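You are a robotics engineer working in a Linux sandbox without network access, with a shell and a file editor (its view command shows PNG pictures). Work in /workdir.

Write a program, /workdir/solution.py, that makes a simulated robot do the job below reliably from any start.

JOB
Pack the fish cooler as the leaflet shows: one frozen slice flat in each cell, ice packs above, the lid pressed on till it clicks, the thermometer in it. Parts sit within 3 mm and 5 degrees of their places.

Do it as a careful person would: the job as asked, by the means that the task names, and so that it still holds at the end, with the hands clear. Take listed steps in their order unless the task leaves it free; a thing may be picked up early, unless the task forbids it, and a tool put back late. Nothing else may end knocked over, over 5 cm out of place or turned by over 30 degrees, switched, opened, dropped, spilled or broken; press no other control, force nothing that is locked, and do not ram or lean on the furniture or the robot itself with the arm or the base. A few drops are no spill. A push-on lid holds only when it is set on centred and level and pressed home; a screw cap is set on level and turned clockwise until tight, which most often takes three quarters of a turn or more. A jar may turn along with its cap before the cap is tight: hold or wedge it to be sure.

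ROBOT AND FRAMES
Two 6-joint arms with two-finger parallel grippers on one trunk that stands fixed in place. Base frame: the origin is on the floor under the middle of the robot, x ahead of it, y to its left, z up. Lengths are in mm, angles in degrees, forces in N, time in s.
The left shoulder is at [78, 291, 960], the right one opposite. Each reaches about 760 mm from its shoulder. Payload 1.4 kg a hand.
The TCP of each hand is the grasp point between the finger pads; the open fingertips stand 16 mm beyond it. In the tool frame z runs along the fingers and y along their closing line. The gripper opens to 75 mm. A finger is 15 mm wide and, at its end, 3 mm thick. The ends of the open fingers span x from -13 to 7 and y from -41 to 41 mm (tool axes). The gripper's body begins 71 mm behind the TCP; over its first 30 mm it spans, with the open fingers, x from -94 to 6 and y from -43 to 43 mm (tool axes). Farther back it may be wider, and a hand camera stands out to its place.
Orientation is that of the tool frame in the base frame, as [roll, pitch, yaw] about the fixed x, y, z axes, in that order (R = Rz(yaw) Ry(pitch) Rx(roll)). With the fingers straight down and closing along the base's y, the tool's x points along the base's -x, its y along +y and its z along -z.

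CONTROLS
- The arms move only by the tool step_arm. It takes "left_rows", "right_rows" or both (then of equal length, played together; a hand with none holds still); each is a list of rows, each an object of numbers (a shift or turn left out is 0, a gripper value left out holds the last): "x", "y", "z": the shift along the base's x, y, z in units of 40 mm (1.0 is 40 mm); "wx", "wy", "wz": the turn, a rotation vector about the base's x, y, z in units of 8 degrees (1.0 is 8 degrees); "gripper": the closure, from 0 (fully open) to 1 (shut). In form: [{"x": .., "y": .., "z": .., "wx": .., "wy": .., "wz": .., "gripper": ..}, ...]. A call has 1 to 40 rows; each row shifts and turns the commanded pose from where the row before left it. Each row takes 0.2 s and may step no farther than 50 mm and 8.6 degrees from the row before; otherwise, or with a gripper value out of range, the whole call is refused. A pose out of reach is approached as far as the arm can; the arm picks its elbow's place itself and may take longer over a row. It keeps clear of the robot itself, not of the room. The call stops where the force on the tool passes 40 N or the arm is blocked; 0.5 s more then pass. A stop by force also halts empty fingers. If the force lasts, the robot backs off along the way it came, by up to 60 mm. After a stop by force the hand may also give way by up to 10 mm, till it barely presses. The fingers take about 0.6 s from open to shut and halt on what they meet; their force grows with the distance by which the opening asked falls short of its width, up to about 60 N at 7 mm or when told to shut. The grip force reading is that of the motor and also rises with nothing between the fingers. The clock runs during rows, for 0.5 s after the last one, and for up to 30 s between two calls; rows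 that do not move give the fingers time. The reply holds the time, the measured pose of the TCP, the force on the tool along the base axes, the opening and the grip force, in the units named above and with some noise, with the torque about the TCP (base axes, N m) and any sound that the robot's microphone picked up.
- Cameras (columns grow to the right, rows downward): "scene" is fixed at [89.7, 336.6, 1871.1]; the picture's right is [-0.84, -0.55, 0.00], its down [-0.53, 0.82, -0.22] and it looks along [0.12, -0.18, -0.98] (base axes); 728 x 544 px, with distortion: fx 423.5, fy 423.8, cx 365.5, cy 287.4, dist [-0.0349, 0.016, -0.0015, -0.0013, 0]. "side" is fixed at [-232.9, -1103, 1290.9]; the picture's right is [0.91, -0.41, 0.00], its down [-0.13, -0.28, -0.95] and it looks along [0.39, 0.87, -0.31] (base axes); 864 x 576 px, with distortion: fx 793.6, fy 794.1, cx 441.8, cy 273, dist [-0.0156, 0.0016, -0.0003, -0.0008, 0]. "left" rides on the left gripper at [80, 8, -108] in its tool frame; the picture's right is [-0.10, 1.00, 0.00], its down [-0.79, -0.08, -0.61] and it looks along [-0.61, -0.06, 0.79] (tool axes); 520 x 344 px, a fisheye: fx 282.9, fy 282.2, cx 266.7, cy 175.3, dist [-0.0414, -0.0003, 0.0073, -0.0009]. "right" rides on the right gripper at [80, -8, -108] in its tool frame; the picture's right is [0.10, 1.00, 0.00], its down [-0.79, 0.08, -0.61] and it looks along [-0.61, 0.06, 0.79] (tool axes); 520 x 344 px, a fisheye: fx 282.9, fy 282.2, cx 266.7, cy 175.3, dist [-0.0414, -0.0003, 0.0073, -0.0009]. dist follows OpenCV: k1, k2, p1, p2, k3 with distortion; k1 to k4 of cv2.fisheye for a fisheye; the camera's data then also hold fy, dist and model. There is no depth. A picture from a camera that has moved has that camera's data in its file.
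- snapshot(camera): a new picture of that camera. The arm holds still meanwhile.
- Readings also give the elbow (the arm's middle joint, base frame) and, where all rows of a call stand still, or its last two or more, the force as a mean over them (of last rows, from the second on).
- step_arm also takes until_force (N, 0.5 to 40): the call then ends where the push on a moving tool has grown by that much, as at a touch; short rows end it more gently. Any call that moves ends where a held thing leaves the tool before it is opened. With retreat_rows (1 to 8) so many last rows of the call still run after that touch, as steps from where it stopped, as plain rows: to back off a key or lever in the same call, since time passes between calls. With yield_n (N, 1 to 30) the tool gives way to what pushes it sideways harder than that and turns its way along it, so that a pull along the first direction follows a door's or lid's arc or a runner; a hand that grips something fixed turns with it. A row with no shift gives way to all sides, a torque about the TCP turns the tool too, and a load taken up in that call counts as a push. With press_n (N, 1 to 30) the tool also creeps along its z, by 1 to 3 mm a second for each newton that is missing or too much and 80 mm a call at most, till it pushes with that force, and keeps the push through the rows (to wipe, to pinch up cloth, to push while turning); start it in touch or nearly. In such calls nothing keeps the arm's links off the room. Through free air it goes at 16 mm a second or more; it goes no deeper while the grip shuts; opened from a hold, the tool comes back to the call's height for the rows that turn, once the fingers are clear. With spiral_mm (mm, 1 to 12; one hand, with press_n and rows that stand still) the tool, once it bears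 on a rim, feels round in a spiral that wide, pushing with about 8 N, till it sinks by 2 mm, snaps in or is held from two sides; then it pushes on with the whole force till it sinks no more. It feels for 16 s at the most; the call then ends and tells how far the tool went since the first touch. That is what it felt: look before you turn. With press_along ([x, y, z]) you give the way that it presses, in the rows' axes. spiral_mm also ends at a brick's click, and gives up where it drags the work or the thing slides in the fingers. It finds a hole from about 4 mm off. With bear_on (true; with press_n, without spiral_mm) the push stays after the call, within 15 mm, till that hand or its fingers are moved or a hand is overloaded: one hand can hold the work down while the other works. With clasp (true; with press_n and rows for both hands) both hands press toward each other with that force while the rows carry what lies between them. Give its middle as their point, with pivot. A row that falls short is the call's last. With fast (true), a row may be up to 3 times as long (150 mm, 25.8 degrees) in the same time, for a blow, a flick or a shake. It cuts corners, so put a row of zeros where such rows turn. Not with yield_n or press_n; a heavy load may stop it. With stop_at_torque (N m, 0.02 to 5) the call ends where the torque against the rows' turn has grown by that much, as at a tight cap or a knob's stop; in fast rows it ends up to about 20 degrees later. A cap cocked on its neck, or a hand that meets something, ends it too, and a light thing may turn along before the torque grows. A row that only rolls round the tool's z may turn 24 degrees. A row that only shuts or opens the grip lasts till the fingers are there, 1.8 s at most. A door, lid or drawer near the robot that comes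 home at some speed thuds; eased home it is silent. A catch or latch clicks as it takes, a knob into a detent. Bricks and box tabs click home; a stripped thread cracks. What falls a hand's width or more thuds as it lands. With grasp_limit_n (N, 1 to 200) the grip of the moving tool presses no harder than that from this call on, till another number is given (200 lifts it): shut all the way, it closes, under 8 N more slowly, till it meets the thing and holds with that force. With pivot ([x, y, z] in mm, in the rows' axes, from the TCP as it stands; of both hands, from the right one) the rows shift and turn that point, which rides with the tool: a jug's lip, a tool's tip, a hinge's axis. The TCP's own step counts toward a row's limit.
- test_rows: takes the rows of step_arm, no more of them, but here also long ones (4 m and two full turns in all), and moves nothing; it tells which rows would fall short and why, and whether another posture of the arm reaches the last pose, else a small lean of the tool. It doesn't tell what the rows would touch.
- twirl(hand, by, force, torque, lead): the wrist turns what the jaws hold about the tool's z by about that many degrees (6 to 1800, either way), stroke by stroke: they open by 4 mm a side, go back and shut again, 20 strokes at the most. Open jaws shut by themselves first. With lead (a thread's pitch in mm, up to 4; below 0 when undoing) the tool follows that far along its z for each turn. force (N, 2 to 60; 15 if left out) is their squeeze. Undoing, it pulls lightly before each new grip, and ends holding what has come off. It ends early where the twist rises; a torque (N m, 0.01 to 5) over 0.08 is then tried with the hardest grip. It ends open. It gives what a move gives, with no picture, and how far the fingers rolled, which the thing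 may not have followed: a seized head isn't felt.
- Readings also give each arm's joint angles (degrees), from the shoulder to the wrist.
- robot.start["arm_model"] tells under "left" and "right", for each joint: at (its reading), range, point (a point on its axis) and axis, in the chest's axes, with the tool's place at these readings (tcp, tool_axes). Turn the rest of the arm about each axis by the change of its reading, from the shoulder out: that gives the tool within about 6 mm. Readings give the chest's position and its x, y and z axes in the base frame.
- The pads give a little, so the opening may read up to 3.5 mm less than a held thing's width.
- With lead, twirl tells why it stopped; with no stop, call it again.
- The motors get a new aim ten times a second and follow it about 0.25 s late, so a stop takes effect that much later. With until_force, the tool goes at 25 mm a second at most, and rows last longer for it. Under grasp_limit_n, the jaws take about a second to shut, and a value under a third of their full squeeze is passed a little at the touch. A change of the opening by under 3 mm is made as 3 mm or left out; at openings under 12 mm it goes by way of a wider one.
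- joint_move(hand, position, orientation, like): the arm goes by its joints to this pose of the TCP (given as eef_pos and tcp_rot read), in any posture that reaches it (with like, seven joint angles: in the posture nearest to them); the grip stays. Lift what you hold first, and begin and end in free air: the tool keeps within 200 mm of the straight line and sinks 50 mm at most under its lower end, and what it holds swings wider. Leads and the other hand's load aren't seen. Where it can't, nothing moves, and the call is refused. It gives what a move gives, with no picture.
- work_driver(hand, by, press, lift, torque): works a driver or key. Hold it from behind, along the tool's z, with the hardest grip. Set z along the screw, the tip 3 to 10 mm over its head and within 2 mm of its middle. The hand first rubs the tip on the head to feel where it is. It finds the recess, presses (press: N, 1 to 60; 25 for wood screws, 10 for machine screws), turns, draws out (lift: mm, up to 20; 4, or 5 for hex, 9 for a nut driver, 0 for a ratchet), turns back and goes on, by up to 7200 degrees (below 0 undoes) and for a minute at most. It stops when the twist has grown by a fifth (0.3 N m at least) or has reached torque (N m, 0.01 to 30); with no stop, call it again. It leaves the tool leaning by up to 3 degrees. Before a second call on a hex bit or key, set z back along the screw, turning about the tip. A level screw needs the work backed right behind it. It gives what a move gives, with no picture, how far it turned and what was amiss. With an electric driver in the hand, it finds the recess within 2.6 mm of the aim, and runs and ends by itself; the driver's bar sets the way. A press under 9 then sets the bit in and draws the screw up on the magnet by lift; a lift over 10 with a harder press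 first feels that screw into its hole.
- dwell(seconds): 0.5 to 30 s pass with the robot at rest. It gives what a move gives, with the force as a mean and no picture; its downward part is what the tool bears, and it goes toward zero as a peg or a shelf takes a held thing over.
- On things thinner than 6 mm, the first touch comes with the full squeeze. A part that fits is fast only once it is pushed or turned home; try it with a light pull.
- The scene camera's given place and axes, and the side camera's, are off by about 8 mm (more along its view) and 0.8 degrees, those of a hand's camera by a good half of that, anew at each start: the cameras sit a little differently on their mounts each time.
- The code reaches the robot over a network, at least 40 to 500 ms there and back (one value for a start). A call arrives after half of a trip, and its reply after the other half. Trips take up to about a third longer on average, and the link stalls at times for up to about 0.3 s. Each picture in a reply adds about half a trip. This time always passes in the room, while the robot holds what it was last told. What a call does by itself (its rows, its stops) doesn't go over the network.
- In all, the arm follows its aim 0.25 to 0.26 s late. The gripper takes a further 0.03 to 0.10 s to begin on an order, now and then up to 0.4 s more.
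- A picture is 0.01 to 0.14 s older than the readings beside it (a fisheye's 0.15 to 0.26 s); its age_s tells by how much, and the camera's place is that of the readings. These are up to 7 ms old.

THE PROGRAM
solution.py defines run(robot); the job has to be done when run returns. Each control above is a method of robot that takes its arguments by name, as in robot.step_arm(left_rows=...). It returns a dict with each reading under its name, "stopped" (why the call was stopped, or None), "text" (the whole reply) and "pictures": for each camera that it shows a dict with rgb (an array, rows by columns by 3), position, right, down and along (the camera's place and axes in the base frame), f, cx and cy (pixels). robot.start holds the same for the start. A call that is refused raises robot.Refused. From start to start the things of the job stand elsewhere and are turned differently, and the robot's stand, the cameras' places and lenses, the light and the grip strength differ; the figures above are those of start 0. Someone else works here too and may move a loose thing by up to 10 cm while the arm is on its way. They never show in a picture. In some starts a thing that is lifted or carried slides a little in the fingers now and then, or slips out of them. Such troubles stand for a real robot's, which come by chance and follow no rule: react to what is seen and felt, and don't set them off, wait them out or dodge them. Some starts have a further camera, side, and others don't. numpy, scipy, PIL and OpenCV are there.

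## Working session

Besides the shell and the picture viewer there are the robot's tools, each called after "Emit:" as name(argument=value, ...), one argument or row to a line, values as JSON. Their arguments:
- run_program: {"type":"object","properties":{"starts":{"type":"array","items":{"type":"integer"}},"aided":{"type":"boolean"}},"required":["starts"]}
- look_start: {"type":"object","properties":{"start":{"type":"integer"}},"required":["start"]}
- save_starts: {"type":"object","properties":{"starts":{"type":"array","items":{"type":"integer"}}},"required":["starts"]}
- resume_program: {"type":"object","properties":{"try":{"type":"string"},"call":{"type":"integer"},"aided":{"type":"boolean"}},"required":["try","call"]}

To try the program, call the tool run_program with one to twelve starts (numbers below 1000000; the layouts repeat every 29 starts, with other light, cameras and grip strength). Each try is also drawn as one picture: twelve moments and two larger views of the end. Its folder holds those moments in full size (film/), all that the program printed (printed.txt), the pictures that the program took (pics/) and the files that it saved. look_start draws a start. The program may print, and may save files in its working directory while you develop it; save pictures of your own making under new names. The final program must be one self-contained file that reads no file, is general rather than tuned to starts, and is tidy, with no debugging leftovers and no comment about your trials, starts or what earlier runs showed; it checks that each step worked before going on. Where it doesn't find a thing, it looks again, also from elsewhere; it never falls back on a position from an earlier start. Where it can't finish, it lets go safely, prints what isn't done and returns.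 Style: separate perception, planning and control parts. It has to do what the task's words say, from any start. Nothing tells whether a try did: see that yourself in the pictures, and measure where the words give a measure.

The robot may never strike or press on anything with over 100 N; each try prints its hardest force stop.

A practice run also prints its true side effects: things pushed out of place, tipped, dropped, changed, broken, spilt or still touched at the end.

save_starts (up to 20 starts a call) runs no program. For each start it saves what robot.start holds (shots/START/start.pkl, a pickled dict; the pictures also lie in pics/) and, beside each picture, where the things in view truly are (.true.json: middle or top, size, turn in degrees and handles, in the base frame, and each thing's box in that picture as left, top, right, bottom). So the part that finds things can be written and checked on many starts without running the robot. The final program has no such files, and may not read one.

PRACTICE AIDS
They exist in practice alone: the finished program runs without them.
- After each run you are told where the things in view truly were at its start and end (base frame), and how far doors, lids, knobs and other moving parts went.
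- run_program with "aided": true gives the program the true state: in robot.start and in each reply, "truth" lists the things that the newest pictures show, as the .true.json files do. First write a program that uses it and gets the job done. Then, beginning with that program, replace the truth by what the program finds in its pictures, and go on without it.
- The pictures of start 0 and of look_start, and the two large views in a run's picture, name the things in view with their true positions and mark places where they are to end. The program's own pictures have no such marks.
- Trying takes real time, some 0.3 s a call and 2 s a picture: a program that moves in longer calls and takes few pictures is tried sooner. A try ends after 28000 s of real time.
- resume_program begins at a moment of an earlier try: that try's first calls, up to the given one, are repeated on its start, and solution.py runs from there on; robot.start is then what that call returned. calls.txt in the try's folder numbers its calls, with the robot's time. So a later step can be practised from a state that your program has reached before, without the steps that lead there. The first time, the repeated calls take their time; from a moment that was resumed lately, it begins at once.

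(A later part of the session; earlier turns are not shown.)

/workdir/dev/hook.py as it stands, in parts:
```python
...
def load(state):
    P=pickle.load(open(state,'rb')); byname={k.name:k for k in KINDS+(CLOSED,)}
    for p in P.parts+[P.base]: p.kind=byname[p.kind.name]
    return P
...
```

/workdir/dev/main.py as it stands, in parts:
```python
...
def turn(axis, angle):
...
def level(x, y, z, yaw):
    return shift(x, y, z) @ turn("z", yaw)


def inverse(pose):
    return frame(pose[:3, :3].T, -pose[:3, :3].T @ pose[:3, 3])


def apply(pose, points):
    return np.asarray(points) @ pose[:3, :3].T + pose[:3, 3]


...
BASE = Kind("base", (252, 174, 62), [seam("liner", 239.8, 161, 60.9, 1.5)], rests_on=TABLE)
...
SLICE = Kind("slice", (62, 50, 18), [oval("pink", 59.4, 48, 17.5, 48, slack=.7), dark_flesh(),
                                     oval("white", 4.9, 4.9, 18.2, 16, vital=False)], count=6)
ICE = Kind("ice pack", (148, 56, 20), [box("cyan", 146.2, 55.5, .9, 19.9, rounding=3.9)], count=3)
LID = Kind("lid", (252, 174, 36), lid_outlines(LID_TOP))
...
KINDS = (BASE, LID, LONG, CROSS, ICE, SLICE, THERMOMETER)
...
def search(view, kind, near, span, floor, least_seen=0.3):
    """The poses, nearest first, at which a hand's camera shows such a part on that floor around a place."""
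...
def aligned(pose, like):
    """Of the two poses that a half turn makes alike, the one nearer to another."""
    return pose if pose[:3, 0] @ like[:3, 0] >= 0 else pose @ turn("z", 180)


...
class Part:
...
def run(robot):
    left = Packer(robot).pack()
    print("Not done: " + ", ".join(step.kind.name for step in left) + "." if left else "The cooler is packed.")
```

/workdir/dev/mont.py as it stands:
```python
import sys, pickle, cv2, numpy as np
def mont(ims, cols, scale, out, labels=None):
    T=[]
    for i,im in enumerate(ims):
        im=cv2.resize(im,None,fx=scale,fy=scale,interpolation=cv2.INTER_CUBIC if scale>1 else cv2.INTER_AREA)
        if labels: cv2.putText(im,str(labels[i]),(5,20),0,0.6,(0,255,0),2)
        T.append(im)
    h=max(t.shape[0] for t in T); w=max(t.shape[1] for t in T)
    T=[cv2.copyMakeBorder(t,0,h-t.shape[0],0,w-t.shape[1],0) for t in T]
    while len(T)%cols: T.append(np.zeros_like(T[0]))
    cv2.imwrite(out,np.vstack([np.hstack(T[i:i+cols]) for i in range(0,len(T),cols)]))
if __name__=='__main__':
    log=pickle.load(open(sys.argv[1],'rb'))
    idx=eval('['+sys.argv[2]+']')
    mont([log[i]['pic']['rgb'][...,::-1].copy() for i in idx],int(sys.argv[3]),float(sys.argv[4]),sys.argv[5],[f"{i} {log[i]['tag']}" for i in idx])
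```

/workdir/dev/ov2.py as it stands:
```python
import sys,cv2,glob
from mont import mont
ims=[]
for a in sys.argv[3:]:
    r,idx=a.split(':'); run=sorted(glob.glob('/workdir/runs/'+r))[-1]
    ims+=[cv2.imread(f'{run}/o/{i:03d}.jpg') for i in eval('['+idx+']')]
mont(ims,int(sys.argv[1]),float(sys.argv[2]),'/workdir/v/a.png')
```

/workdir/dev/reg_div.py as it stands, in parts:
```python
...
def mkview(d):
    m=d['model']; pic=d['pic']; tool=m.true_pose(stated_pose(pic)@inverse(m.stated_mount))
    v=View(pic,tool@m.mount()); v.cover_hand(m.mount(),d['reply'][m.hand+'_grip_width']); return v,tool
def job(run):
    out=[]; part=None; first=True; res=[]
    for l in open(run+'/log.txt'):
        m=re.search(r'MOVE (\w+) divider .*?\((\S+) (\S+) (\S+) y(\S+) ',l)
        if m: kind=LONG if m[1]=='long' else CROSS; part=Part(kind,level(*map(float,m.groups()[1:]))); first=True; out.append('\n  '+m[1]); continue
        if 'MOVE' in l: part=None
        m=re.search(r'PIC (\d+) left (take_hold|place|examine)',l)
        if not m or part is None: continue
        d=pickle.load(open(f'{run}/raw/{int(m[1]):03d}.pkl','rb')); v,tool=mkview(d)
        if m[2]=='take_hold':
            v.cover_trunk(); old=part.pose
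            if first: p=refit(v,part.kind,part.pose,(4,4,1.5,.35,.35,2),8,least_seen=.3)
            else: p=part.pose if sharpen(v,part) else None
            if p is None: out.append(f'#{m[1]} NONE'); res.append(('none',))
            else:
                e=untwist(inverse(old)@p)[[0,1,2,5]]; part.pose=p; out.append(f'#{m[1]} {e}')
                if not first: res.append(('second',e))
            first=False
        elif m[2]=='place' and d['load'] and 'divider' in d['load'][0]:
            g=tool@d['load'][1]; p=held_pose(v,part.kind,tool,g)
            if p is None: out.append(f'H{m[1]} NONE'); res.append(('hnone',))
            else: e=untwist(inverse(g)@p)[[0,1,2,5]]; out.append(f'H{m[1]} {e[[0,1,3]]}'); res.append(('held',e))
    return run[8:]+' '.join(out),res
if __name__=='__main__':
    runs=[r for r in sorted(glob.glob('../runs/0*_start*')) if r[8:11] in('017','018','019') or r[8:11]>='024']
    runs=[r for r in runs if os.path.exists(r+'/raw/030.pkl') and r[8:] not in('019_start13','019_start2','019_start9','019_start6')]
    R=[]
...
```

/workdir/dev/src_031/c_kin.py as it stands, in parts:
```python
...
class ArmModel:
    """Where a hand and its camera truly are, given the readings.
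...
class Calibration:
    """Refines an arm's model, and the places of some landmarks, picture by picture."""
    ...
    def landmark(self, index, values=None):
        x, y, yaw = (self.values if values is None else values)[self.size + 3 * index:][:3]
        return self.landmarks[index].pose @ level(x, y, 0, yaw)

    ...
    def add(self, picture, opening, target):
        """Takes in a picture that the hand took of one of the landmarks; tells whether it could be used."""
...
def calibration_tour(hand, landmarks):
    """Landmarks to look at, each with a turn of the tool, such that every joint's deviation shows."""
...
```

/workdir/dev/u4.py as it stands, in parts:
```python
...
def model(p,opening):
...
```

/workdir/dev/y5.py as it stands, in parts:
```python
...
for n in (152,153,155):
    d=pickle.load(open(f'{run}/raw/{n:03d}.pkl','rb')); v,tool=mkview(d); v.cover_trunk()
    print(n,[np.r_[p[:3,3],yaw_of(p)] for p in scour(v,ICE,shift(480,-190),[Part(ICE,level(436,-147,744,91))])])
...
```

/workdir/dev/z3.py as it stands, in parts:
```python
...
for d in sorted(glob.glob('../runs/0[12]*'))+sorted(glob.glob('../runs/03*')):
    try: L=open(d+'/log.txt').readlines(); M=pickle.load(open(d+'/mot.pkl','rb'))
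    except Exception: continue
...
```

View /workdir/v/a.png

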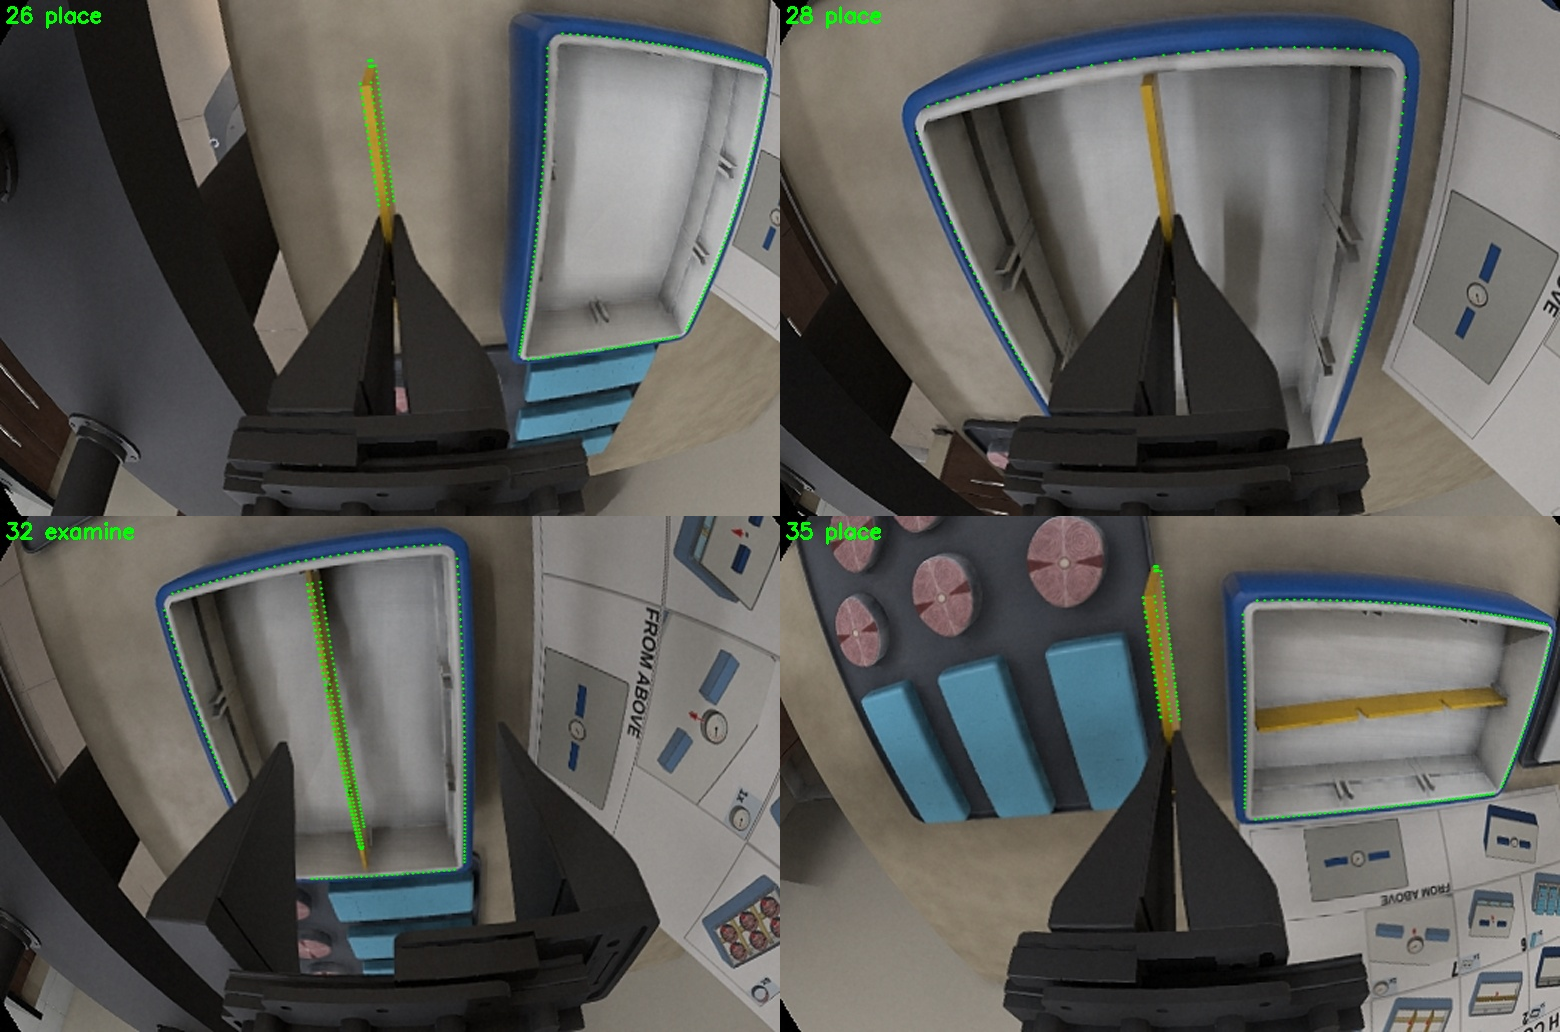

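```bash
cd /workdir/dev; export OMP_NUM_THREADS=1 OPENBLAS_NUM_THREADS=1; cat > z9.py <<'EOF'
from reg_div import *
def job2(run):
    R=[]; L=open(run+'/log.txt').readlines(); M=pickle.load(open(run+'/mot.pkl','rb')); last=None
    for i,l in enumerate(L):
        m=re.search(r'^\[(\d+)/.*PIC (\d+) left place',l)
        if not m: continue
        d=pickle.load(open(f'{run}/raw/{int(m[2]):03d}.pkl','rb'))
        if not(d['load'] and 'long' in d['load'][0]): continue
        v,tool=mkview(d); P=tool@d['load'][1]
        if not 25<P[2,3]-d['base'][2,3]-12<42: continue
        q=re.search(r'refit base \S+ \S+ \((\S+) (\S+) (\S+) y(\S+)',L[i+1])
        if not q: continue
        B=level(*map(float,q.groups())); held=d['load'][1]; out=[]
        B=aligned(B,P)
        for mm in M:
            if mm['call']>int(m[1]) and mm['who'] in('settle','lower','press'):
                Q=inverse(B)@mm['true']@held; e=apply(Q,[(-113,0,0),(113,0,0)]); s=np.sign((inverse(held))[0,3])
                near,far=(e[0],e[1]) if s<0 else (e[1],e[0])
                if mm['who']=='lower' and Q[2,3]-12<29 and len(out)<3: out.append('%.0f:%.1f/%.1f'%(Q[2,3]-12,near[1],far[1]))
                lag=mm['read'][2,3]-mm['cmd'][2,3]
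            elif mm['call']>int(m[1]): break
        # held yaw and roll in the tool frame
        T=inverse(held); T=T if T[0,3]<0 else turn('z',180)@T
        fin=next((k for k in L[i:] if ' lower ' in k),'').split('lower')[-1].split('[')
        R.append(f"{run[8:].replace('start','')} {' '.join(out)} | yaw {math.degrees(math.asin(T[0,1])):.2f} roll {math.degrees(math.asin(T[2,1])):.1f} | n{fin[0]} z {fin[1].replace(']',' ').split()[2]} lag {fin[1].split('lag')[1]}")
    return R
if __name__=='__main__':
    runs=[r for r in sorted(glob.glob('../runs/0*_start*')) if r[8:11]>='029' and os.path.exists(r+'/raw/030.pkl')]
    with Pool(2) as p: R=sum(p.map(job2,runs),[])
    print('\n'.join(R))
EOF
python3 z9.py; python3 - <<'EOF'
import pickle,cv2,numpy as np
d=pickle.load(open('../runs/035_start136/raw/028.pkl','rb'))['pic']['rgb']; e=pickle.load(open('../runs/035_start136/raw/026.pkl','rb'))['pic']['rgb']
f=pickle.load(open('../runs/035_start136/raw/027.pkl','rb'))['pic']['rgb']
a=[d[120:190,340:410],d[135:205,125:195],e[170:240,365:435],f[10:80,215:285]]
a=np.hstack([cv2.resize(np.clip((x.astype(float)-50)*2,0,255).astype(np.uint8),None,fx=5.5,fy=5.5,interpolation=cv2.INTER_CUBIC) for x in a]); cv2.imwrite('/workdir/v/a.png',a[...,::-1])
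EOF
```

```text
029_65 25:0.6/0.7 18:-0.8/-0.7 13:-0.3/-0.2 | yaw -0.19 roll -0.0 | n 12  z -0.5 lag  6.8 
029_69 28:0.9/0.3 25:0.5/1.5 19:1.4/2.4 | yaw -0.15 roll 0.2 | n 9  z -0.2 lag  2.0 
029_70 26:1.1/1.3 23:0.3/0.5 19:-1.6/-1.4 | yaw -0.07 roll 0.1 | n 12  z -0.5 lag  7.6 
029_73 27:0.5/1.0 23:0.4/0.8 19:0.9/1.3 | yaw -0.04 roll -0.0 | n 16  z -1. lag  14.3 
030_75 27:1.0/-0.3 26:-1.1/-1.6 21:0.2/-0.3 | yaw -0.17 roll 0.1 | n 9  z 0. lag  2.8 
030_77 26:-0.5/-0.2 22:-0.1/0.2 19:-1.1/-0.8 | yaw -0.23 roll 0.2 | n 11  z -0.5 lag  7.2 
030_78 26:0.5/0.1 21:-0.5/-0.2 16:0.4/0.3 | yaw 0.24 roll 0.2 | n 11  z -0.4 lag  4.9 
030_80 26:1.1/1.2 23:0.2/-0.1 19:-0.1/0.4 | yaw 0.10 roll 0.4 | n 11  z -0.5 lag  4.5 
030_81 29:-0.6/-0.3 24:-0.6/-0.4 20:-0.4/-0.2 | yaw -0.05 roll 0.3 | n 9  z 1.5 lag  -1.1 
030_83 27:0.9/1.3 22:-0.9/-0.8 18:-0.6/-0.6 | yaw 0.02 roll 0.2 | n 12  z -0.5 lag  6.2 
030_85 29:-1.5/-1.8 27:-0.7/0.1 23:0.3/1.3 | yaw -0.05 roll 0.1 | n 10  z 1.1 lag  0.9 
031_102 24:-0.4/0.1 21:-0.0/0.1 17:-0.6/-0.5 | yaw 0.00 roll -0.0 | n 14  z -0.7 lag  10.5 
031_112 28:-0.0/-0.1 24:0.4/0.4 21:0.5/0.5 | yaw 0.13 roll 0.1 | n 11  z 1.3 lag  4.0 
031_117  | yaw -0.15 roll -0.3 | n 4  z -31.4 lag  12.6 
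031_117 27:0.2/0.6 23:-0.1/0.3 19:-0.1/0.3 | yaw -0.18 roll 0.1 | n 9  z -0.5 lag  4.0 
031_117 28:0.2/-0.0 23:-0.3/-0.3 20:-0.5/-0.4 | yaw -0.09 roll 0.1 | n 8  z -19.7 lag  19.8 
031_121 29:-0.9/-1.5 24:-0.7/-1.3 20:0.2/-0.4 | yaw 0.10 roll -0.0 | n 8  z 0.2 lag  -1.3 
031_122 28:-1.5/-1.1 24:0.8/0.8 22:-0.5/-0.5 | yaw -0.34 roll 0.5 | n 15  z -0.5 lag  13.9 
031_129 29:0.0/0.1 25:-0.8/-1.0 20:-0.8/-1.0 | yaw -0.01 roll 0.1 | n 15  z -0.8 lag  12.0 
031_142 25:-0.2/0.1 20:0.4/1.5 15:0.8/1.0 | yaw -0.01 roll -0.0 | n 12  z 1. lag  7.7 
031_144 27:-0.3/-0.1 22:-1.0/-0.5 18:-0.5/0.0 | yaw 0.14 roll -0.0 | n 9  z -0.2 lag  1.8 
035_100 26:0.4/0.8 21:0.3/1.0 17:-1.4/-1.5 | yaw -0.06 roll -0.3 | n 11  z -0.5 lag  5.1 
035_105 25:1.3/1.3 23:-0.1/-0.0 20:0.1/0.2 | yaw 0.06 roll 0.1 | n 8  z -0.4 lag  2.1 
035_108 28:-0.3/-0.6 25:0.5/0.3 23:-0.8/-0.7 | yaw 0.07 roll -0.0 | n 10  z 0.9 lag  2.6 
035_113 27:-0.9/-1.1 24:-0.4/-0.6 19:0.8/0.6 | yaw 0.13 roll -0.1 | n 10  z -0.3 lag  2.5 
035_115 25:0.5/0.3 21:-0.6/0.4 18:-1.0/-0.4 | yaw -0.13 roll 0.4 | n 9  z 0.3 lag  0.2 
035_117 28:0.0/-0.6 24:0.4/0.2 21:0.2/-0.0 | yaw -0.14 roll -0.6 | n 9  z 0.3 lag  2.3 
035_129 29:1.0/1.1 24:0.5/0.2 18:-0.9/-0.8 | yaw -0.03 roll 0.1 | n 12  z -0.6 lag  8.1 
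035_136 27:-0.4/-1.3 24:1.0/0.2 21:1.1/-0.0 | yaw 0.42 roll -0.1 | n 6  z -21.2 lag  13.4 
035_136 25:0.9/1.8 24:0.4/1.4 22:-0.1/0.4 | yaw 0.05 roll -0.2 | n 11  z -7.4 lag  17.1 
```

View /workdir/v/a.png

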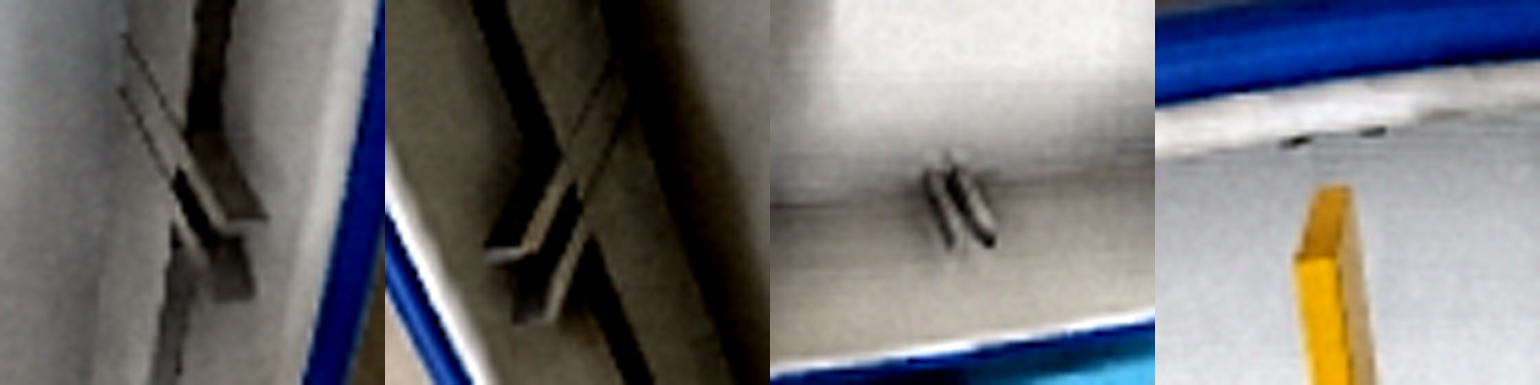

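```bash
cd /workdir/dev; awk '/MOVE long/{n++} n>=1' ../runs/035_start108/log.txt | grep -v '      p ' | grep -v settle | cut -c1-140 | head -84; echo; head -34 ../runs/035_start105/log.txt | grep -v PIC | cut -c1-330; grep PARTS ../runs/035_start136/log.txt | cut -c1-400; grep -A8 'glance' ../runs/035_start136/log.txt | head -24 | cut -c1-140
```

```text
[62/144s] MOVE long divider left tilt 16 cost 5.0 (480.6 600.0 744.0 y92.5 l0.0) -> (0.0 0.0 12.0 y0.0 l0.0) seat 0
[63/145s]    grip 22 -> 21.8 0.0
[65/151s] PIC 22 left take_hold
[65/151s]    ends -3.75
[65/151s]    refit long divider m99/103/118 s0.1 (478.7 596.1 744.8 y92.5 l0.2) d[-3.8  2.1  0.8 -0.1 -0.1  0.1]
[68/154s] PIC 23 left take_hold
[68/154s]    refit long divider m106/108/118 s0.3 (478.7 596.3 744.0 y92.6 l0.3) d[ 0.2 -0.1 -0.8 -0.1 -0.1  0. ]
[75/162s]    lower 4 [-0.7 -0.1 -0.3  0.   0.3  0.1] lag 0.8 [1.1, 0.1, 0.0]
[77/166s]    grip 0 -> 2.2 36.6
[80/172s] PIC 24 left place
[80/172s]    ends None
[80/172s]    load m3/20/118 s0.3 NONE
[80/172s] SETBACK the long divider is not seen in the fingers
[82/174s] PIC 25 left place
[82/174s]    ends None
[82/174s]    load m3/20/118 s0.3 NONE
[82/174s] SETBACK the long divider is not seen in the fingers
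[84/175s] PIC 26 left place
[84/175s]    ends None
[84/175s]    load m1/20/118 s0.3 NONE
[84/175s] SETBACK the long divider is not seen in the fingers
[86/177s] PIC 27 left place
[86/177s]    ends None
[86/177s]    load m2/20/118 s0.3 NONE
[86/177s] SETBACK the long divider is not seen in the fingers
[88/181s] PIC 28 left put_down
[88/181s]    ends 7.25
[88/181s]    load m12/16/118 s1.2 [ 7.6  0.3  0.1 -0.   0.   0.4]
[101/197s]    lower 6 [-0.3  0.4 -8.4  0.2  0.1 -0. ] lag 22.2 [-3.1, -1.5, 7.9]
[112/210s]    lower 4 [ -2.5  -1.6 -16.9  -0.5   0.7  -0. ] lag 14.2 [1.4, 0.7, 5.8]
[124/224s]    lower 6 [-0.5 -0.8 -8.8 -0.2  0.2 -0.1] lag 15.9 [1.0, 0.7, 6.9]
[135/237s]    lower 4 [ -1.3  -0.6 -16.7  -0.3   0.3  -0. ] lag 11.8 [-2.4, -1.4, 3.6]
[145/249s]    lower 4 [ -0.8  -0.3 -16.8  -0.2   0.4   0.1] lag 12.5 [-0.7, -0.1, 4.5]
[154/259s]    lower 4 [ -1.4  -0.8 -16.6  -0.3   0.4   0.1] lag 12.6 [1.3, -0.1, 5.5]
[162/268s]    lower 3 [ -0.6  -1.3 -17.   -0.3   0.5   0.1] lag 7.6 [2.4, 0.5, 3.8]
[164/271s]    grip 14 -> 14.1 0.0
[165/273s] STATE 165 long divider
[165/273s] MOVE long divider left tilt 8 cost 5.9 (478.5 596.2 744.0 y92.5 l0.0) -> (0.0 0.0 12.0 y0.0 l0.0) seat 0
[166/274s]    grip 22 -> 22.1 0.0
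[168/276s] PIC 29 left take_hold
[168/276s]    ends -2.5
[168/276s]    refit long divider m52/118/118 s0.2 NONE
[168/276s]    refit long divider m96/118/118 s0.3 (482.7 596.0 744.5 y91.8 l0.2) d[-0.2 -2.2  0.5 -0.2 -0.1 -0.2]
[168/276s]    ends 8.0
[168/276s]    refit long divider m45/46/118 s0.5 (386.4 688.5 744.9 y93.0 l0.1) d[ 8.  -2.7  0.8  0.   0.1 -3. ]
[168/276s]    ends None
[168/276s]    refit long divider m18/68/118 s0.5 NONE
[172/280s] PIC 30 left take_hold
[172/280s]    ends 1.25
[172/280s]    refit long divider m74/88/118 s0.6 (482.0 597.3 744.4 y92.0 l0.3) d[ 1.3  0.6 -0.2 -0.1 -0.   0.3]
[177/287s]    lower 4 [ 1.1  0.5  1.8  0.1 -0.5 -0. ] lag 2.3 [-2.2, -1.1, -0.5]
[182/294s]    grip 0 -> 2.2 36.8
[185/300s] PIC 31 left place
[185/300s]    ends -3.0
[185/300s]    load m24/24/118 s0.2 [-3.1 -0.3  0.   0.   0.   0.1]
[185/300s]    refit base m169/169/182 s1.2 (542.6 297.2 740.7 y85.9 l0.3) d[-1.9 -1.5  0.1 -0.3 -0.  -0.2]
[188/305s]    lower 2 [ 0.2  0.2  0.8 -0.   0.2 -0.1] lag 3.1 [1.3, -0.4, 1.2]
[189/305s] PIC 32 left place
[189/305s]    load m24/24/118 s0.4 [ 0.1  0.   0.  -0.   0.   0. ]
[189/305s]    refit base m121/121/182 s0.5 (541.7 297.4 740.8 y86.0 l0.2) d[ 0.1  0.9  0.1  0.1 -0.   0.1]
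[191/308s]    lower 2 [ 0.3 -0.6  3.3 -0.1 -0.1  0.3] lag 0.6 [8.8, -0.8, 0.1]
[194/310s] PIC 33 left place
[194/310s]    refit base m107/107/182 s0.6 (542.0 296.6 741.2 y85.9 l0.2) d[-0.8 -0.4  0.3 -0.   0.1 -0.1]
[205/323s]    lower 10 [-0.2 -0.3  0.9  0.1 -0.3  0. ] lag 2.6 [-2.4, -0.1, 1.3]
[208/327s]    PRESS 25 clicks 0 (538.0 243.5 774.0 y-94.2 l172.1) -> (538.7 242.8 772.5 y-94.3 l172.5)
[211/330s]    grip 13 -> 13.1 0.0
[212/332s] STATE 212 long divider
[213/334s]    grip 75 -> 74.9 0.1
[215/336s] PIC 34 left examine
[215/336s]    refit base m150/150/182 s1.0 (540.8 295.6 740.7 y85.9 l0.2) d[-1.2  1.2 -0.5  0.3  0.1  0. ]
[215/336s]    ends None
[215/336s]    refit long divider m92/108/118 s0.8 (541.4 295.6 752.6 y85.5 l0.3) d[-0.  -0.6 -0.1  0.   0.1 -0.4]
[215/336s]   SEAT long divider [0. 0.] [-0.  -0.6 -0.1  0.   0.1 -0.4] truth [-1.  -0.1  0.   0. ]
[215/336s] STATE 215 cross divider
[215/336s] MOVE cross divider left tilt 16 cost 2.6 (397.3 643.5 744.0 y92.4 l0.0) -> (-38.5 0.0 12.0 y-90.0 l0.0) seat 0
[216/339s]    grip 22 -> 22.1 0.1
[218/343s] PIC 35 left take_hold
[218/343s]    ends -1.25
[218/343s]    refit cross divider m74/78/78 s0.2 (397.1 642.1 743.6 y92.1 l0.1) d[-1.4  0.3 -0.4 -0.1 -0.1 -0.3]
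[220/345s] PIC 36 left take_hold
[220/345s]    refit cross divider m59/78/78 s0.4 (396.6 642.2 742.6 y92.3 l0.1) d[ 0.1  0.6 -0.9  0.1 -0.   0.2]
[225/351s]    lower 4 [ 0.6  0.5  0.2  0.1  0.  -0. ] lag 1.5 [-1.1, -0.7, -0.1]
[227/354s]    grip 0 -> 2.2 36.7
[230/361s] PIC 37 left place

[6/15s] PARTS bas[568 246  89] lid[606 554  93] lon[478 550  93] cro[436 593  93] cro[395 592  93] ice[618 -62   0] ice[ 617 -154   -1] ice[619  30  -1] sli[ 402 -153    3] sli[404  31   8] sli[ 486 -154   -4] sli[486 -61   5] sli[487  31  -9] sli[403 -61  -6] the[421 454 160]
[8/27s]    cal True 194/431 s6.0
[10/35s]    cal False 18/458 s2.3
[12/40s]    cal False 98/326 s5.1
[14/47s]    cal True 474/476 s7.5
[16/51s]    cal False 538/569 s10.8
[18/55s]    cal False 73/590 s2.0
[20/58s]    cal False 340/345 s9.6
[22/62s]    cal False 36/294 s0.4
[22/62s] SETBACK the right hand does not see the parts where the fixed camera does
[28/79s] PARTS bas[568 246  89] lid[606 554  93] lon[478 551  93] cro[436 592  93] cro[395 592  93] ice[618 -62  -1] ice[ 617 -154   -1] ice[619  30  -1] sli[ 402 -153    3] sli[ 486 -154   -4] sli[403 -61  -6] sli[486 -61   5] sli[404  31   8] sli[487  31  -9] the[421 454 160]
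[30/89s]    cal True 515/524 s2.2
[32/97s]    cal True 401/451 s5.4
[34/102s]    cal True 451/459 s8.7
[36/108s]    cal True 497/506 s3.7
[38/112s]    cal True 570/585 s4.1
[6/16s] PARTS bas[464 177  91] lid[457 523  91] lon[328 519  91] cro[287 564  91] ice[488 -40   2] ice[ 495 -225    3] ice[ 492 -132    3] sli[273 -47  10] sli[357 -44  -6] sli[ 364 -228   -2] sli[ 360 -136    7] sli[ 276 -139   -4] sli[ 286 -205    1] the[268 427 160]
[51/147s] PIC 22 left glance
[51/147s]    ends -1.0
[51/147s]    refit cross divider m74/75/78 s1.1 (250.6 564.7 740.4 y-89.6 l0.2) d[-0.8 -1.4 -3.6 -0.2 -0.  -1.6]
[51/147s]    ends 2.75
[51/147s]    refit cross divider m72/78/78 s1.0 (290.4 561.5 742.9 y-89.8 l0.2) d[ 2.4 -1.7 -1.1 -0.2  0.  -1.8]
[51/147s]    ends None
[51/147s]    refit cross divider m66/78/78 s1.5 (320.1 522.0 743.2 y90.2 l0.0) d[ 0.   5.9 -0.8 -0.   0.   0.2]
[51/147s]    ends None
[51/147s]    refit cross divider m29/37/78 s0.8 NONE
--
[438/736s] PIC 50 left glance
[441/746s] PIC 51 scene overhead_views
[444/757s] PIC 52 scene overhead_views
[444/757s]    grip 75 -> 74.9 0.0
[446/762s] PIC 53 left glance
[446/762s]    grip 75 -> 74.9 0.2
[448/765s] PIC 54 left glance
[448/765s]    grip 75 -> 74.9 0.1
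[450/769s] PIC 55 left glance
[450/769s]    grip 75 -> 74.9 0.1
[452/773s] PIC 56 left glance
[452/773s]    grip 75 -> 74.9 0.0
[454/776s] PIC 57 left glance
[454/776s]    grip 75 -> 74.9 0.0
```

```bash
cd /workdir/dev; sed -n '60,202p' src/c_kin.py; grep -A22 'SETBACK the right' ../runs/035_start105/log.txt | grep -E 'cal|CAL' | cut -c1-150; grep -h ' cal ' ../runs/0{29,30,31,35}*/log.txt | awk '{split($4,a,"/"); r=a[1]/a[2]; if ($3=="True" && r<.8 || $3=="False") print $3,$4,$5}' | tr '\n' ';'
```

```text
        return values[:6] + np.r_[0, values[6:9] * weight_torques(q), 0, 0]

    def _deflected(self, reading, values):
        q = joints_for(self.hand, reading)
        return forward(self.hand, q + self._deflection(q, values))

    def _offset(self, values):
        return values[15:18] + self._middle[:3, 3] - self._deflected(self._middle, values)[:3, 3]

    def adopt(self, values):
        self.values, self.offset = values, self._offset(values)

    def true_pose(self, reading, values=None):
        if values is None:
            return shift(*self.offset) @ self._deflected(reading, self.values)
        return shift(*self._offset(values)) @ self._deflected(reading, values)

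    def _joints(self, tool):
        true = joints_for(self.hand, shift(*-self.offset) @ tool)
        first = true - self._deflection(true, self.values)
        return true, true - self._deflection(first, self.values)

    def reading_for(self, tool):
        return forward(self.hand, self._joints(tool)[1])

    def room(self, tool):
        """Degrees left to the nearest joint stop at this pose, and mm left to the trunk."""
        true, read = self._joints(tool)
        leeway = min((read - JOINT_RANGE[:, 0]).min(), (JOINT_RANGE[:, 1] - read).min(), true[2] - JOINT_RANGE[2, 0])
        return leeway, trunk_clearance(forward(self.hand, read)) if leeway > 0 else 0.0


# Balls (middle and radius, in the tool frame) that hold the camera, the gripper's body and the fingers.
HAND_BALLS = np.array([(80, 0, -112, 30), (-60, 0, -80, 70)] + [
    (x, side * y, z, radius) for side in (-1, 1)
    for x, y, z, radius in ((0, 40, 16, 17), (0, 50, -55, 18), (-20, 30, -40, 38), (-30, 60, -125, 34))], float)


def trunk_clearance(tool):
    """How far the hand keeps off the shoulders and off the platform that they stand on."""
    x, y, z = apply(tool, HAND_BALLS[:, :3]).T
    platform = np.linalg.norm(np.maximum([x - 165, abs(y) - 425, z - 850], 0), axis=0)
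    return float(np.min(np.minimum(platform, np.hypot(x - 60, abs(y) - 300) - 72) - HAND_BALLS[:, 3]))


def nearest_allowed(hand, tool):
    """The pose, pushed off the trunk and brought within the joints' range."""
    for _ in range(6):
        tool = shift(max(0.0, 4 - trunk_clearance(tool))) @ tool
    return forward(hand, np.clip(joints_for(hand, tool), *JOINT_RANGE.T))


class Calibration:
    """Refines an arm's model, and the places of some landmarks, picture by picture."""
    JITTER = np.array([.5, .5, .5, .15, .15, .15])

    def __init__(self, model, landmarks):
        self.model, self.landmarks = model, landmarks
        self.size = len(model.values)
        self.values = np.r_[model.values, np.zeros(3 * len(landmarks))]
        spreads = [(2.5, 2.5, 12 if part.kind is SLICE else 2) for part in landmarks]
        self.covariance = np.diag(np.r_[model.SPREAD, np.ravel(spreads)] ** 2)
        self.pictures = 0

    def landmark(self, index, values=None):
        x, y, yaw = (self.values if values is None else values)[self.size + 3 * index:][:3]
        return self.landmarks[index].pose @ level(x, y, 0, yaw)

    def _fit(self, view, shapes, poses_for, radius, tries, shifts=()):
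        mean, covariance = np.r_[self.values, np.zeros(6)], block_diag(self.covariance, np.diag(self.JITTER ** 2))
        starts = [mean] + list(np.random.default_rng(0).multivariate_normal(mean, covariance, tries - 1))
        starts += [mean + np.r_[np.zeros(15), by, np.zeros(len(mean) - 17)] for by in shifts]
        fits = [fit(view, shapes, poses_for, mean, covariance, radius, start) for start in starts]
        return max(fits, key=lambda result: result.matched.sum())

    def _likely_shifts(self, view, target):
        """Shifts of the hand that would put one of the parts that the picture shows on the target."""
        x, y = target.pose[:2, 3]
        found = detect(view, target.kind, (x - 75, x + 75, y - 75, y + 75), 3, target.pose[2, 3], 3)
        return [(x, y) - pose[:2, 3] for _, pose in found]

    def _keep(self, result):
        self.values, self.covariance = result.values[:-6], result.covariance[:-6, :-6]
        self.model.adopt(self.values[:self.size])

    def add_fingers(self, picture, opening):
        def poses_for(values):
            return [inverse(self.model.mount(values)) @ twist(values[-6:])]
        result = self._fit(View(picture), [[finger_outline(opening)]], poses_for, 12, 4)
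        if result.holds(least_matched=.5) and result.surprise < 6:
            self._keep(result)

    def add(self, picture, opening, target):
        """Takes in a picture that the hand took of one of the landmarks; tells whether it could be used."""
        self.add_fingers(picture, opening)
        reading = stated_pose(picture) @ inverse(self.model.stated_mount)

        def camera(values):
            return self.model.true_pose(reading, values) @ twist(values[-6:]) @ self.model.mount(values)

        view = View(picture, camera(np.r_[self.values, np.zeros(6)]))
        view.cover_hand(self.model.mount(), opening)
        chosen = [i for i, part in enumerate(self.landmarks)
                  if view.is_clear(view.pixels(apply(self.landmark(i), part.kind.outlines[0].top))).mean() > .3]
        shifts = self._likely_shifts(view, target) if self.pictures == 0 else ()
        for final in (False, True):
            if not chosen:
                return False

            def poses_for(values):
                seen_from = inverse(camera(values))
                return [seen_from @ self.landmark(i, values) for i in chosen]

            shapes = [self.landmarks[i].kind.outlines for i in chosen]
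            result = self._fit(view, shapes, poses_for, 14, (16, 6, 6, 3)[min(self.pictures, 3)], shifts)
            sound = [i for n, i in enumerate(chosen) if result.holds(n, .25)]
            if final or sound == chosen:
                break
            chosen = sound
        if sound != chosen or result.matched.sum() < 70 or result.surprise > 9:
            return False
        self._keep(result)
        self.pictures += 1
        return True


def calibration_tour(hand, landmarks):
    """Landmarks to look at, each with a turn of the tool, such that every joint's deviation shows."""
    shoulder = shift(60, 300 * SIDES[hand])
    base, lid, ice, slices = (sorted((part for part in landmarks if part.kind is kind),
                                     key=lambda part: apart(part.pose, shoulder)) for kind in (BASE, LID, ICE, SLICE))
    if hand == "left":
        tour = [(base, 0, 12), (base, 10, 32), (base, -60, 5), (base, 40, 0), (slices, 30, 15), (slices, 0, 30),
                (lid, -20, 15), (lid, 70, 0), (base, 95, 5), (base, 0, 5)]
    else:
        tour = [(ice[1:], 0, 15), (ice, 0, 32), (ice, 60, 5), (slices[1:], -60, 5), (slices[2:], 0, 0),
                (slices[::-1], -30, 20), (base, -40, 25), (base, 0, 30)]
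    for targets, roll, tilt in tour:
        for target in targets[:1]:
            x, y = target.pose[:2, 3] - shoulder[:2, 3]
            yield target, tool_at(*target.pose[:2, 3], 860, math.degrees(math.atan2(y, x)) + roll, tilt)


[30/89s] PIC 12 right calibrate
[30/89s]    cal True 515/524 s2.2
[32/97s] PIC 13 right calibrate
[32/97s]    cal True 401/451 s5.4
[34/102s] PIC 14 right calibrate
[34/102s]    cal True 451/459 s8.7
[36/108s] PIC 15 right calibrate
[36/108s]    cal True 497/506 s3.7
[38/112s] PIC 16 right calibrate
[38/112s]    cal True 570/585 s4.1
[40/115s] PIC 17 right calibrate
[40/115s]    cal True 577/599 s7.6
[42/117s] PIC 18 right calibrate
[42/117s]    cal True 689/692 s6.8
[42/117s] CAL right [ 0.1  0.4  0.5 -2.7  1.5  0.5 -1.3  0.6 -0.9  4.7  2.   5.5 -0.1 -0.1 -0.1 -2.4 14.9 -4.6]
[45/127s] PIC 19 left calibrate
[45/127s]    cal True 711/711 s2.4
[47/133s] PIC 20 left calibrate
[47/133s]    cal True 538/545 s3.7
True 66/496 s1.8;True 84/482 s2.3;True 50/228 s4.3;True 37/419 s3.4;True 37/502 s4.4;True 50/350 s2.7;True 87/466 s3.4;False 42/88 s4.2;True 119/152 s2.8;True 10/370 s1.4;True 200/424 s6.4;True 40/490 s2.7;False 58/88 s3.6;True 44/379 s2.7;True 23/410 s2.6;True 58/438 s2.8;True 473/783 s4.2;True 23/445 s2.1;True 398/740 s6.0;False 41/249 s1.5;True 44/397 s2.6;False 69/88 s2.2;True 12/444 s4.1;True 194/431 s6.0;False 18/458 s2.3;False 98/326 s5.1;False 538/569 s10.8;False 73/590 s2.0;False 340/345 s9.6;False 36/294 s0.4;True 113/593 s3.4;True 298/387 s2.7;True 6/441 s3.4;True 55/437 s2.7;True 376/763 s3.5;True 239/328 s2.3;
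```

```bash
cd /workdir/dev; python3 ov2.py 2 1 035_start108:24,28 035_start105:3,4; for r in ../runs/0{29,30,31,35}*; do awk '/MOVE thermo/{n++} n>=1' $r/log.txt | grep -B12 -m1 PRESS | grep -E 'lower|PRESS' | tail -2 | sed -E 's/.*lower [0-9]+ \[ *([^ ]+) +([^ ]+) +([^ ]+) .*/\3/; s/.*\(([^ ]+) ([^ ]+) ([^ ]+) y.*-> \(([^ ]+) ([^ ]+) ([^ ]+) y.*/\3 \6/' | tr '\n' ' ' | awk '{printf "%.1f/%.1f ", -$1-1.5, -$1-1.5+$3-$2}'; done
```

```text
0.0/-1.0 1.6/-0.3 0.3/-1.7 -1.5/-2.4 -0.9/-1.7 1.4/0.5 -1.0/-3.2 -1.2/-3.0 0.9/-0.4 -0.2/-1.8 -0.9/-2.9 -0.5/-1.4 -0.6/-2.3 -0.6/-1.7 2.1/-0.5 -1.1/-2.1 -0.6/-2.1 1.8/0.1 -0.8/-2.3 -0.6/-2.3 0.7/0.1 0.7/-0.7 -0.2/-1.5 -0.4/-1.9 -0.8/-1.9 
```

View /workdir/v/a.png

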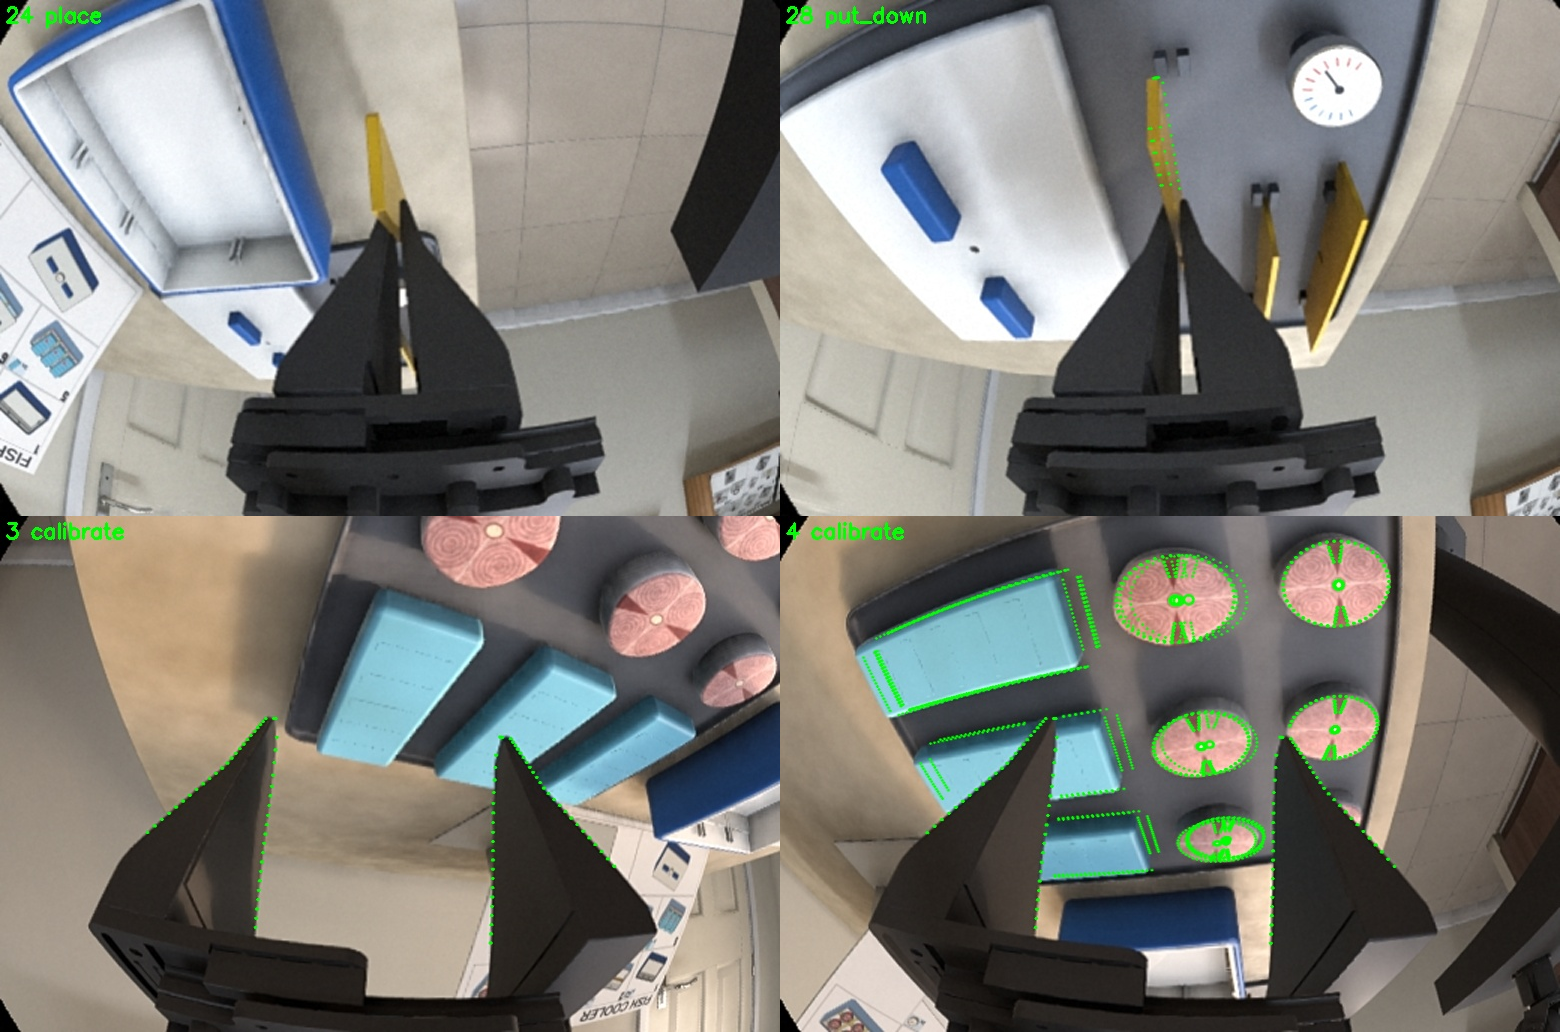

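```bash
cd /workdir/dev; export OMP_NUM_THREADS=1 OPENBLAS_NUM_THREADS=1; sed -n '1,60p' src/c_kin.py; cat > reg_cal.py <<'EOF'
"""replays calibrations: python3 reg_cal.py [run hand first last]"""
from reg_div import *
NAMES={k.name[:3]:k for k in KINDS}
def tours(run):
    out=[]; parts=None; cur=None
    for l in open(run+'/log.txt'):
        if 'PARTS' in l: parts=[Part(NAMES[n],level(*map(float,v.split()[:2]),NAMES[n].rests_on,float(v.split()[2]))) for n,v in re.findall(r'(\w{3})\[([^\]]*)\]',l.split('PARTS')[1])]; cur=None
        m=re.search(r'PIC (\d+) (\w+) calibrate',l)
        if m:
            if cur is None or cur[0]!=m[2]: cur=(m[2],[],parts); out.append(cur)
            cur[1].append(int(m[1]))
    return out
def job(run):
    res=[]
    for hand,ns,parts in tours(run):
        D=[pickle.load(open(f'{run}/raw/{n:03d}.pkl','rb')) for n in ns]
        L=[p for p in parts if p.kind in(BASE,LID,ICE,SLICE)]
        C=Calibration(ArmModel(hand,D[0]['model'].stated_mount),L); fits=[]; f=C._fit
        C._fit=lambda *a,**k:(fits.append(f(*a,**k)),fits[-1])[1]
        target=next(calibration_tour(hand,L))[0]; o=[]
        for d in D:
            ok=C.add(d['pic'],d['reply'][hand+'_grip_width'],target); r=fits[-1]
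            o.append(f"{'' if ok else 'X'}{r.matched.sum():.0f}/{r.in_view.sum():.0f}s{r.surprise:.1f}")
        if C.pictures>=4:
            for i,p in enumerate(L): p.pose=C.landmark(i)
        res.append(f"{run[8:].replace('start','')} {hand[0]} {' '.join(o)} z{np.abs(C.model.values/C.model.SPREAD).max():.1f}")
    return '\n'.join(res)
if __name__=='__main__':
    with Pool(2) as p:
        for o in p.imap(job,[r for a in sys.argv[1:] for r in sorted(glob.glob('../runs/'+a))]): print(o)
EOF
python3 reg_cal.py 035_start105
```

```text
# ======================================================================================================
# Planning
# ======================================================================================================

SIDES = {"left": 1, "right": -1}
DOWN = turn("y", 180)
UPPER_ARM, FOREARM, WRIST, HAND, TCP_OFFSET = 264.0, 252.2, 73.8, 166.6, 44.0
# Azimuth, shoulder, elbow bend, wrist pitch, wrist lean and roll, a little inside their stops.
JOINT_RANGE = np.array([(-140, 140), (-80, 110), (14, 156), (-70, 98), (-80, 80), (-113, 113)])


def forward(hand, q):
    return (shift(60, 300 * SIDES[hand], 960) @ turn("z", q[0]) @ shift(20) @ turn("y", q[1]) @ shift(z=UPPER_ARM)
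            @ turn("y", q[2]) @ shift(z=FOREARM) @ turn("y", q[3]) @ shift(z=WRIST)
            @ turn("x", q[4]) @ turn("z", q[5]) @ shift(TCP_OFFSET, 0, HAND))


def joints_for(hand, tool):
    """Joint angles for a tool pose; beyond the arm's reach the elbow comes out straight."""
    x, y, z = tool[:3, 3] - TCP_OFFSET * tool[:3, 0] - HAND * tool[:3, 2] - (60, 300 * SIDES[hand], 960)
    azimuth = math.atan2(y, x)
    axes = turn("z", -math.degrees(azimuth)) @ tool
    pitch = math.atan2(axes[0, 2], axes[2, 2]) % (2 * math.pi)
    out, up = math.hypot(x, y) - 20 - WRIST * math.sin(pitch), z - WRIST * math.cos(pitch)
    bend = math.acos(max(-1, min(1, (out ** 2 + up ** 2 - UPPER_ARM ** 2 - FOREARM ** 2) / (2 * UPPER_ARM * FOREARM))))
    shoulder = math.atan2(out, up) - math.atan2(FOREARM * math.sin(bend), UPPER_ARM + FOREARM * math.cos(bend))
    return np.degrees([azimuth, shoulder, bend, pitch - shoulder - bend,
                       -math.asin(max(-1, min(1, axes[1, 2]))), math.atan2(axes[1, 0], axes[1, 1])])


def weight_torques(q):
    """Torques (N m) that the arm's own weight puts on shoulder, elbow and wrist."""
    upper, fore, wrist = np.sin(np.radians(np.cumsum(q[1:4])))
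    at_wrist = wrist * (1.1 * WRIST + .7 * .3 * HAND)
    at_elbow = at_wrist + fore * FOREARM * 2.0
    return np.array([at_elbow + upper * UPPER_ARM * 3.15, at_elbow, at_wrist]) * 9.8e-3


class ArmModel:
    """Where a hand and its camera truly are, given the readings.

    Its values: six joint offsets, three joints' sag per N m, the camera's seat, and the hand's shift at a
    place in the middle of the arm's range.
    """
    SPREAD = np.array([1.5, 2.5, 2.5, 3, 2, 3.5, .08, .08, .15, 4, 4, 4, .45, .45, .45, 14, 14, 4])

    def __init__(self, hand, stated_mount):
        self.hand = hand
        self.stated_mount = stated_mount
        self._middle = shift(420, 300 * SIDES[hand], 800) @ DOWN
        self.values = np.r_[np.zeros(6), .14, .15, .3, np.zeros(9)]
        self.offset = self._offset(self.values)
        self.setbacks = Counter()

    def mount(self, values=None):
        return self.stated_mount @ twist((self.values if values is None else values)[9:15])

    @staticmethod
    def _deflection(q, values):
        return values[:6] + np.r_[0, values[6:9] * weight_torques(q), 0, 0]
035_105 r 490/496s2.8 X327/355s9.4 X302/399s8.2 474/476s7.5 X539/570s10.8 X73/590s2.0 X332/345s9.4 X35/294s0.4 z3.2
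035_105 r 516/525s2.3 401/451s5.3 451/459s8.9 497/507s4.1 570/584s4.1 576/599s7.9 688/692s6.9 z1.7
035_105 l 711/711s2.3 537/545s3.7 253/266s2.2 263/268s1.7 545/566s5.0 596/607s3.0 193/193s3.6 82/82s2.2 135/155s2.2 612/618s4.1 z2.7
```

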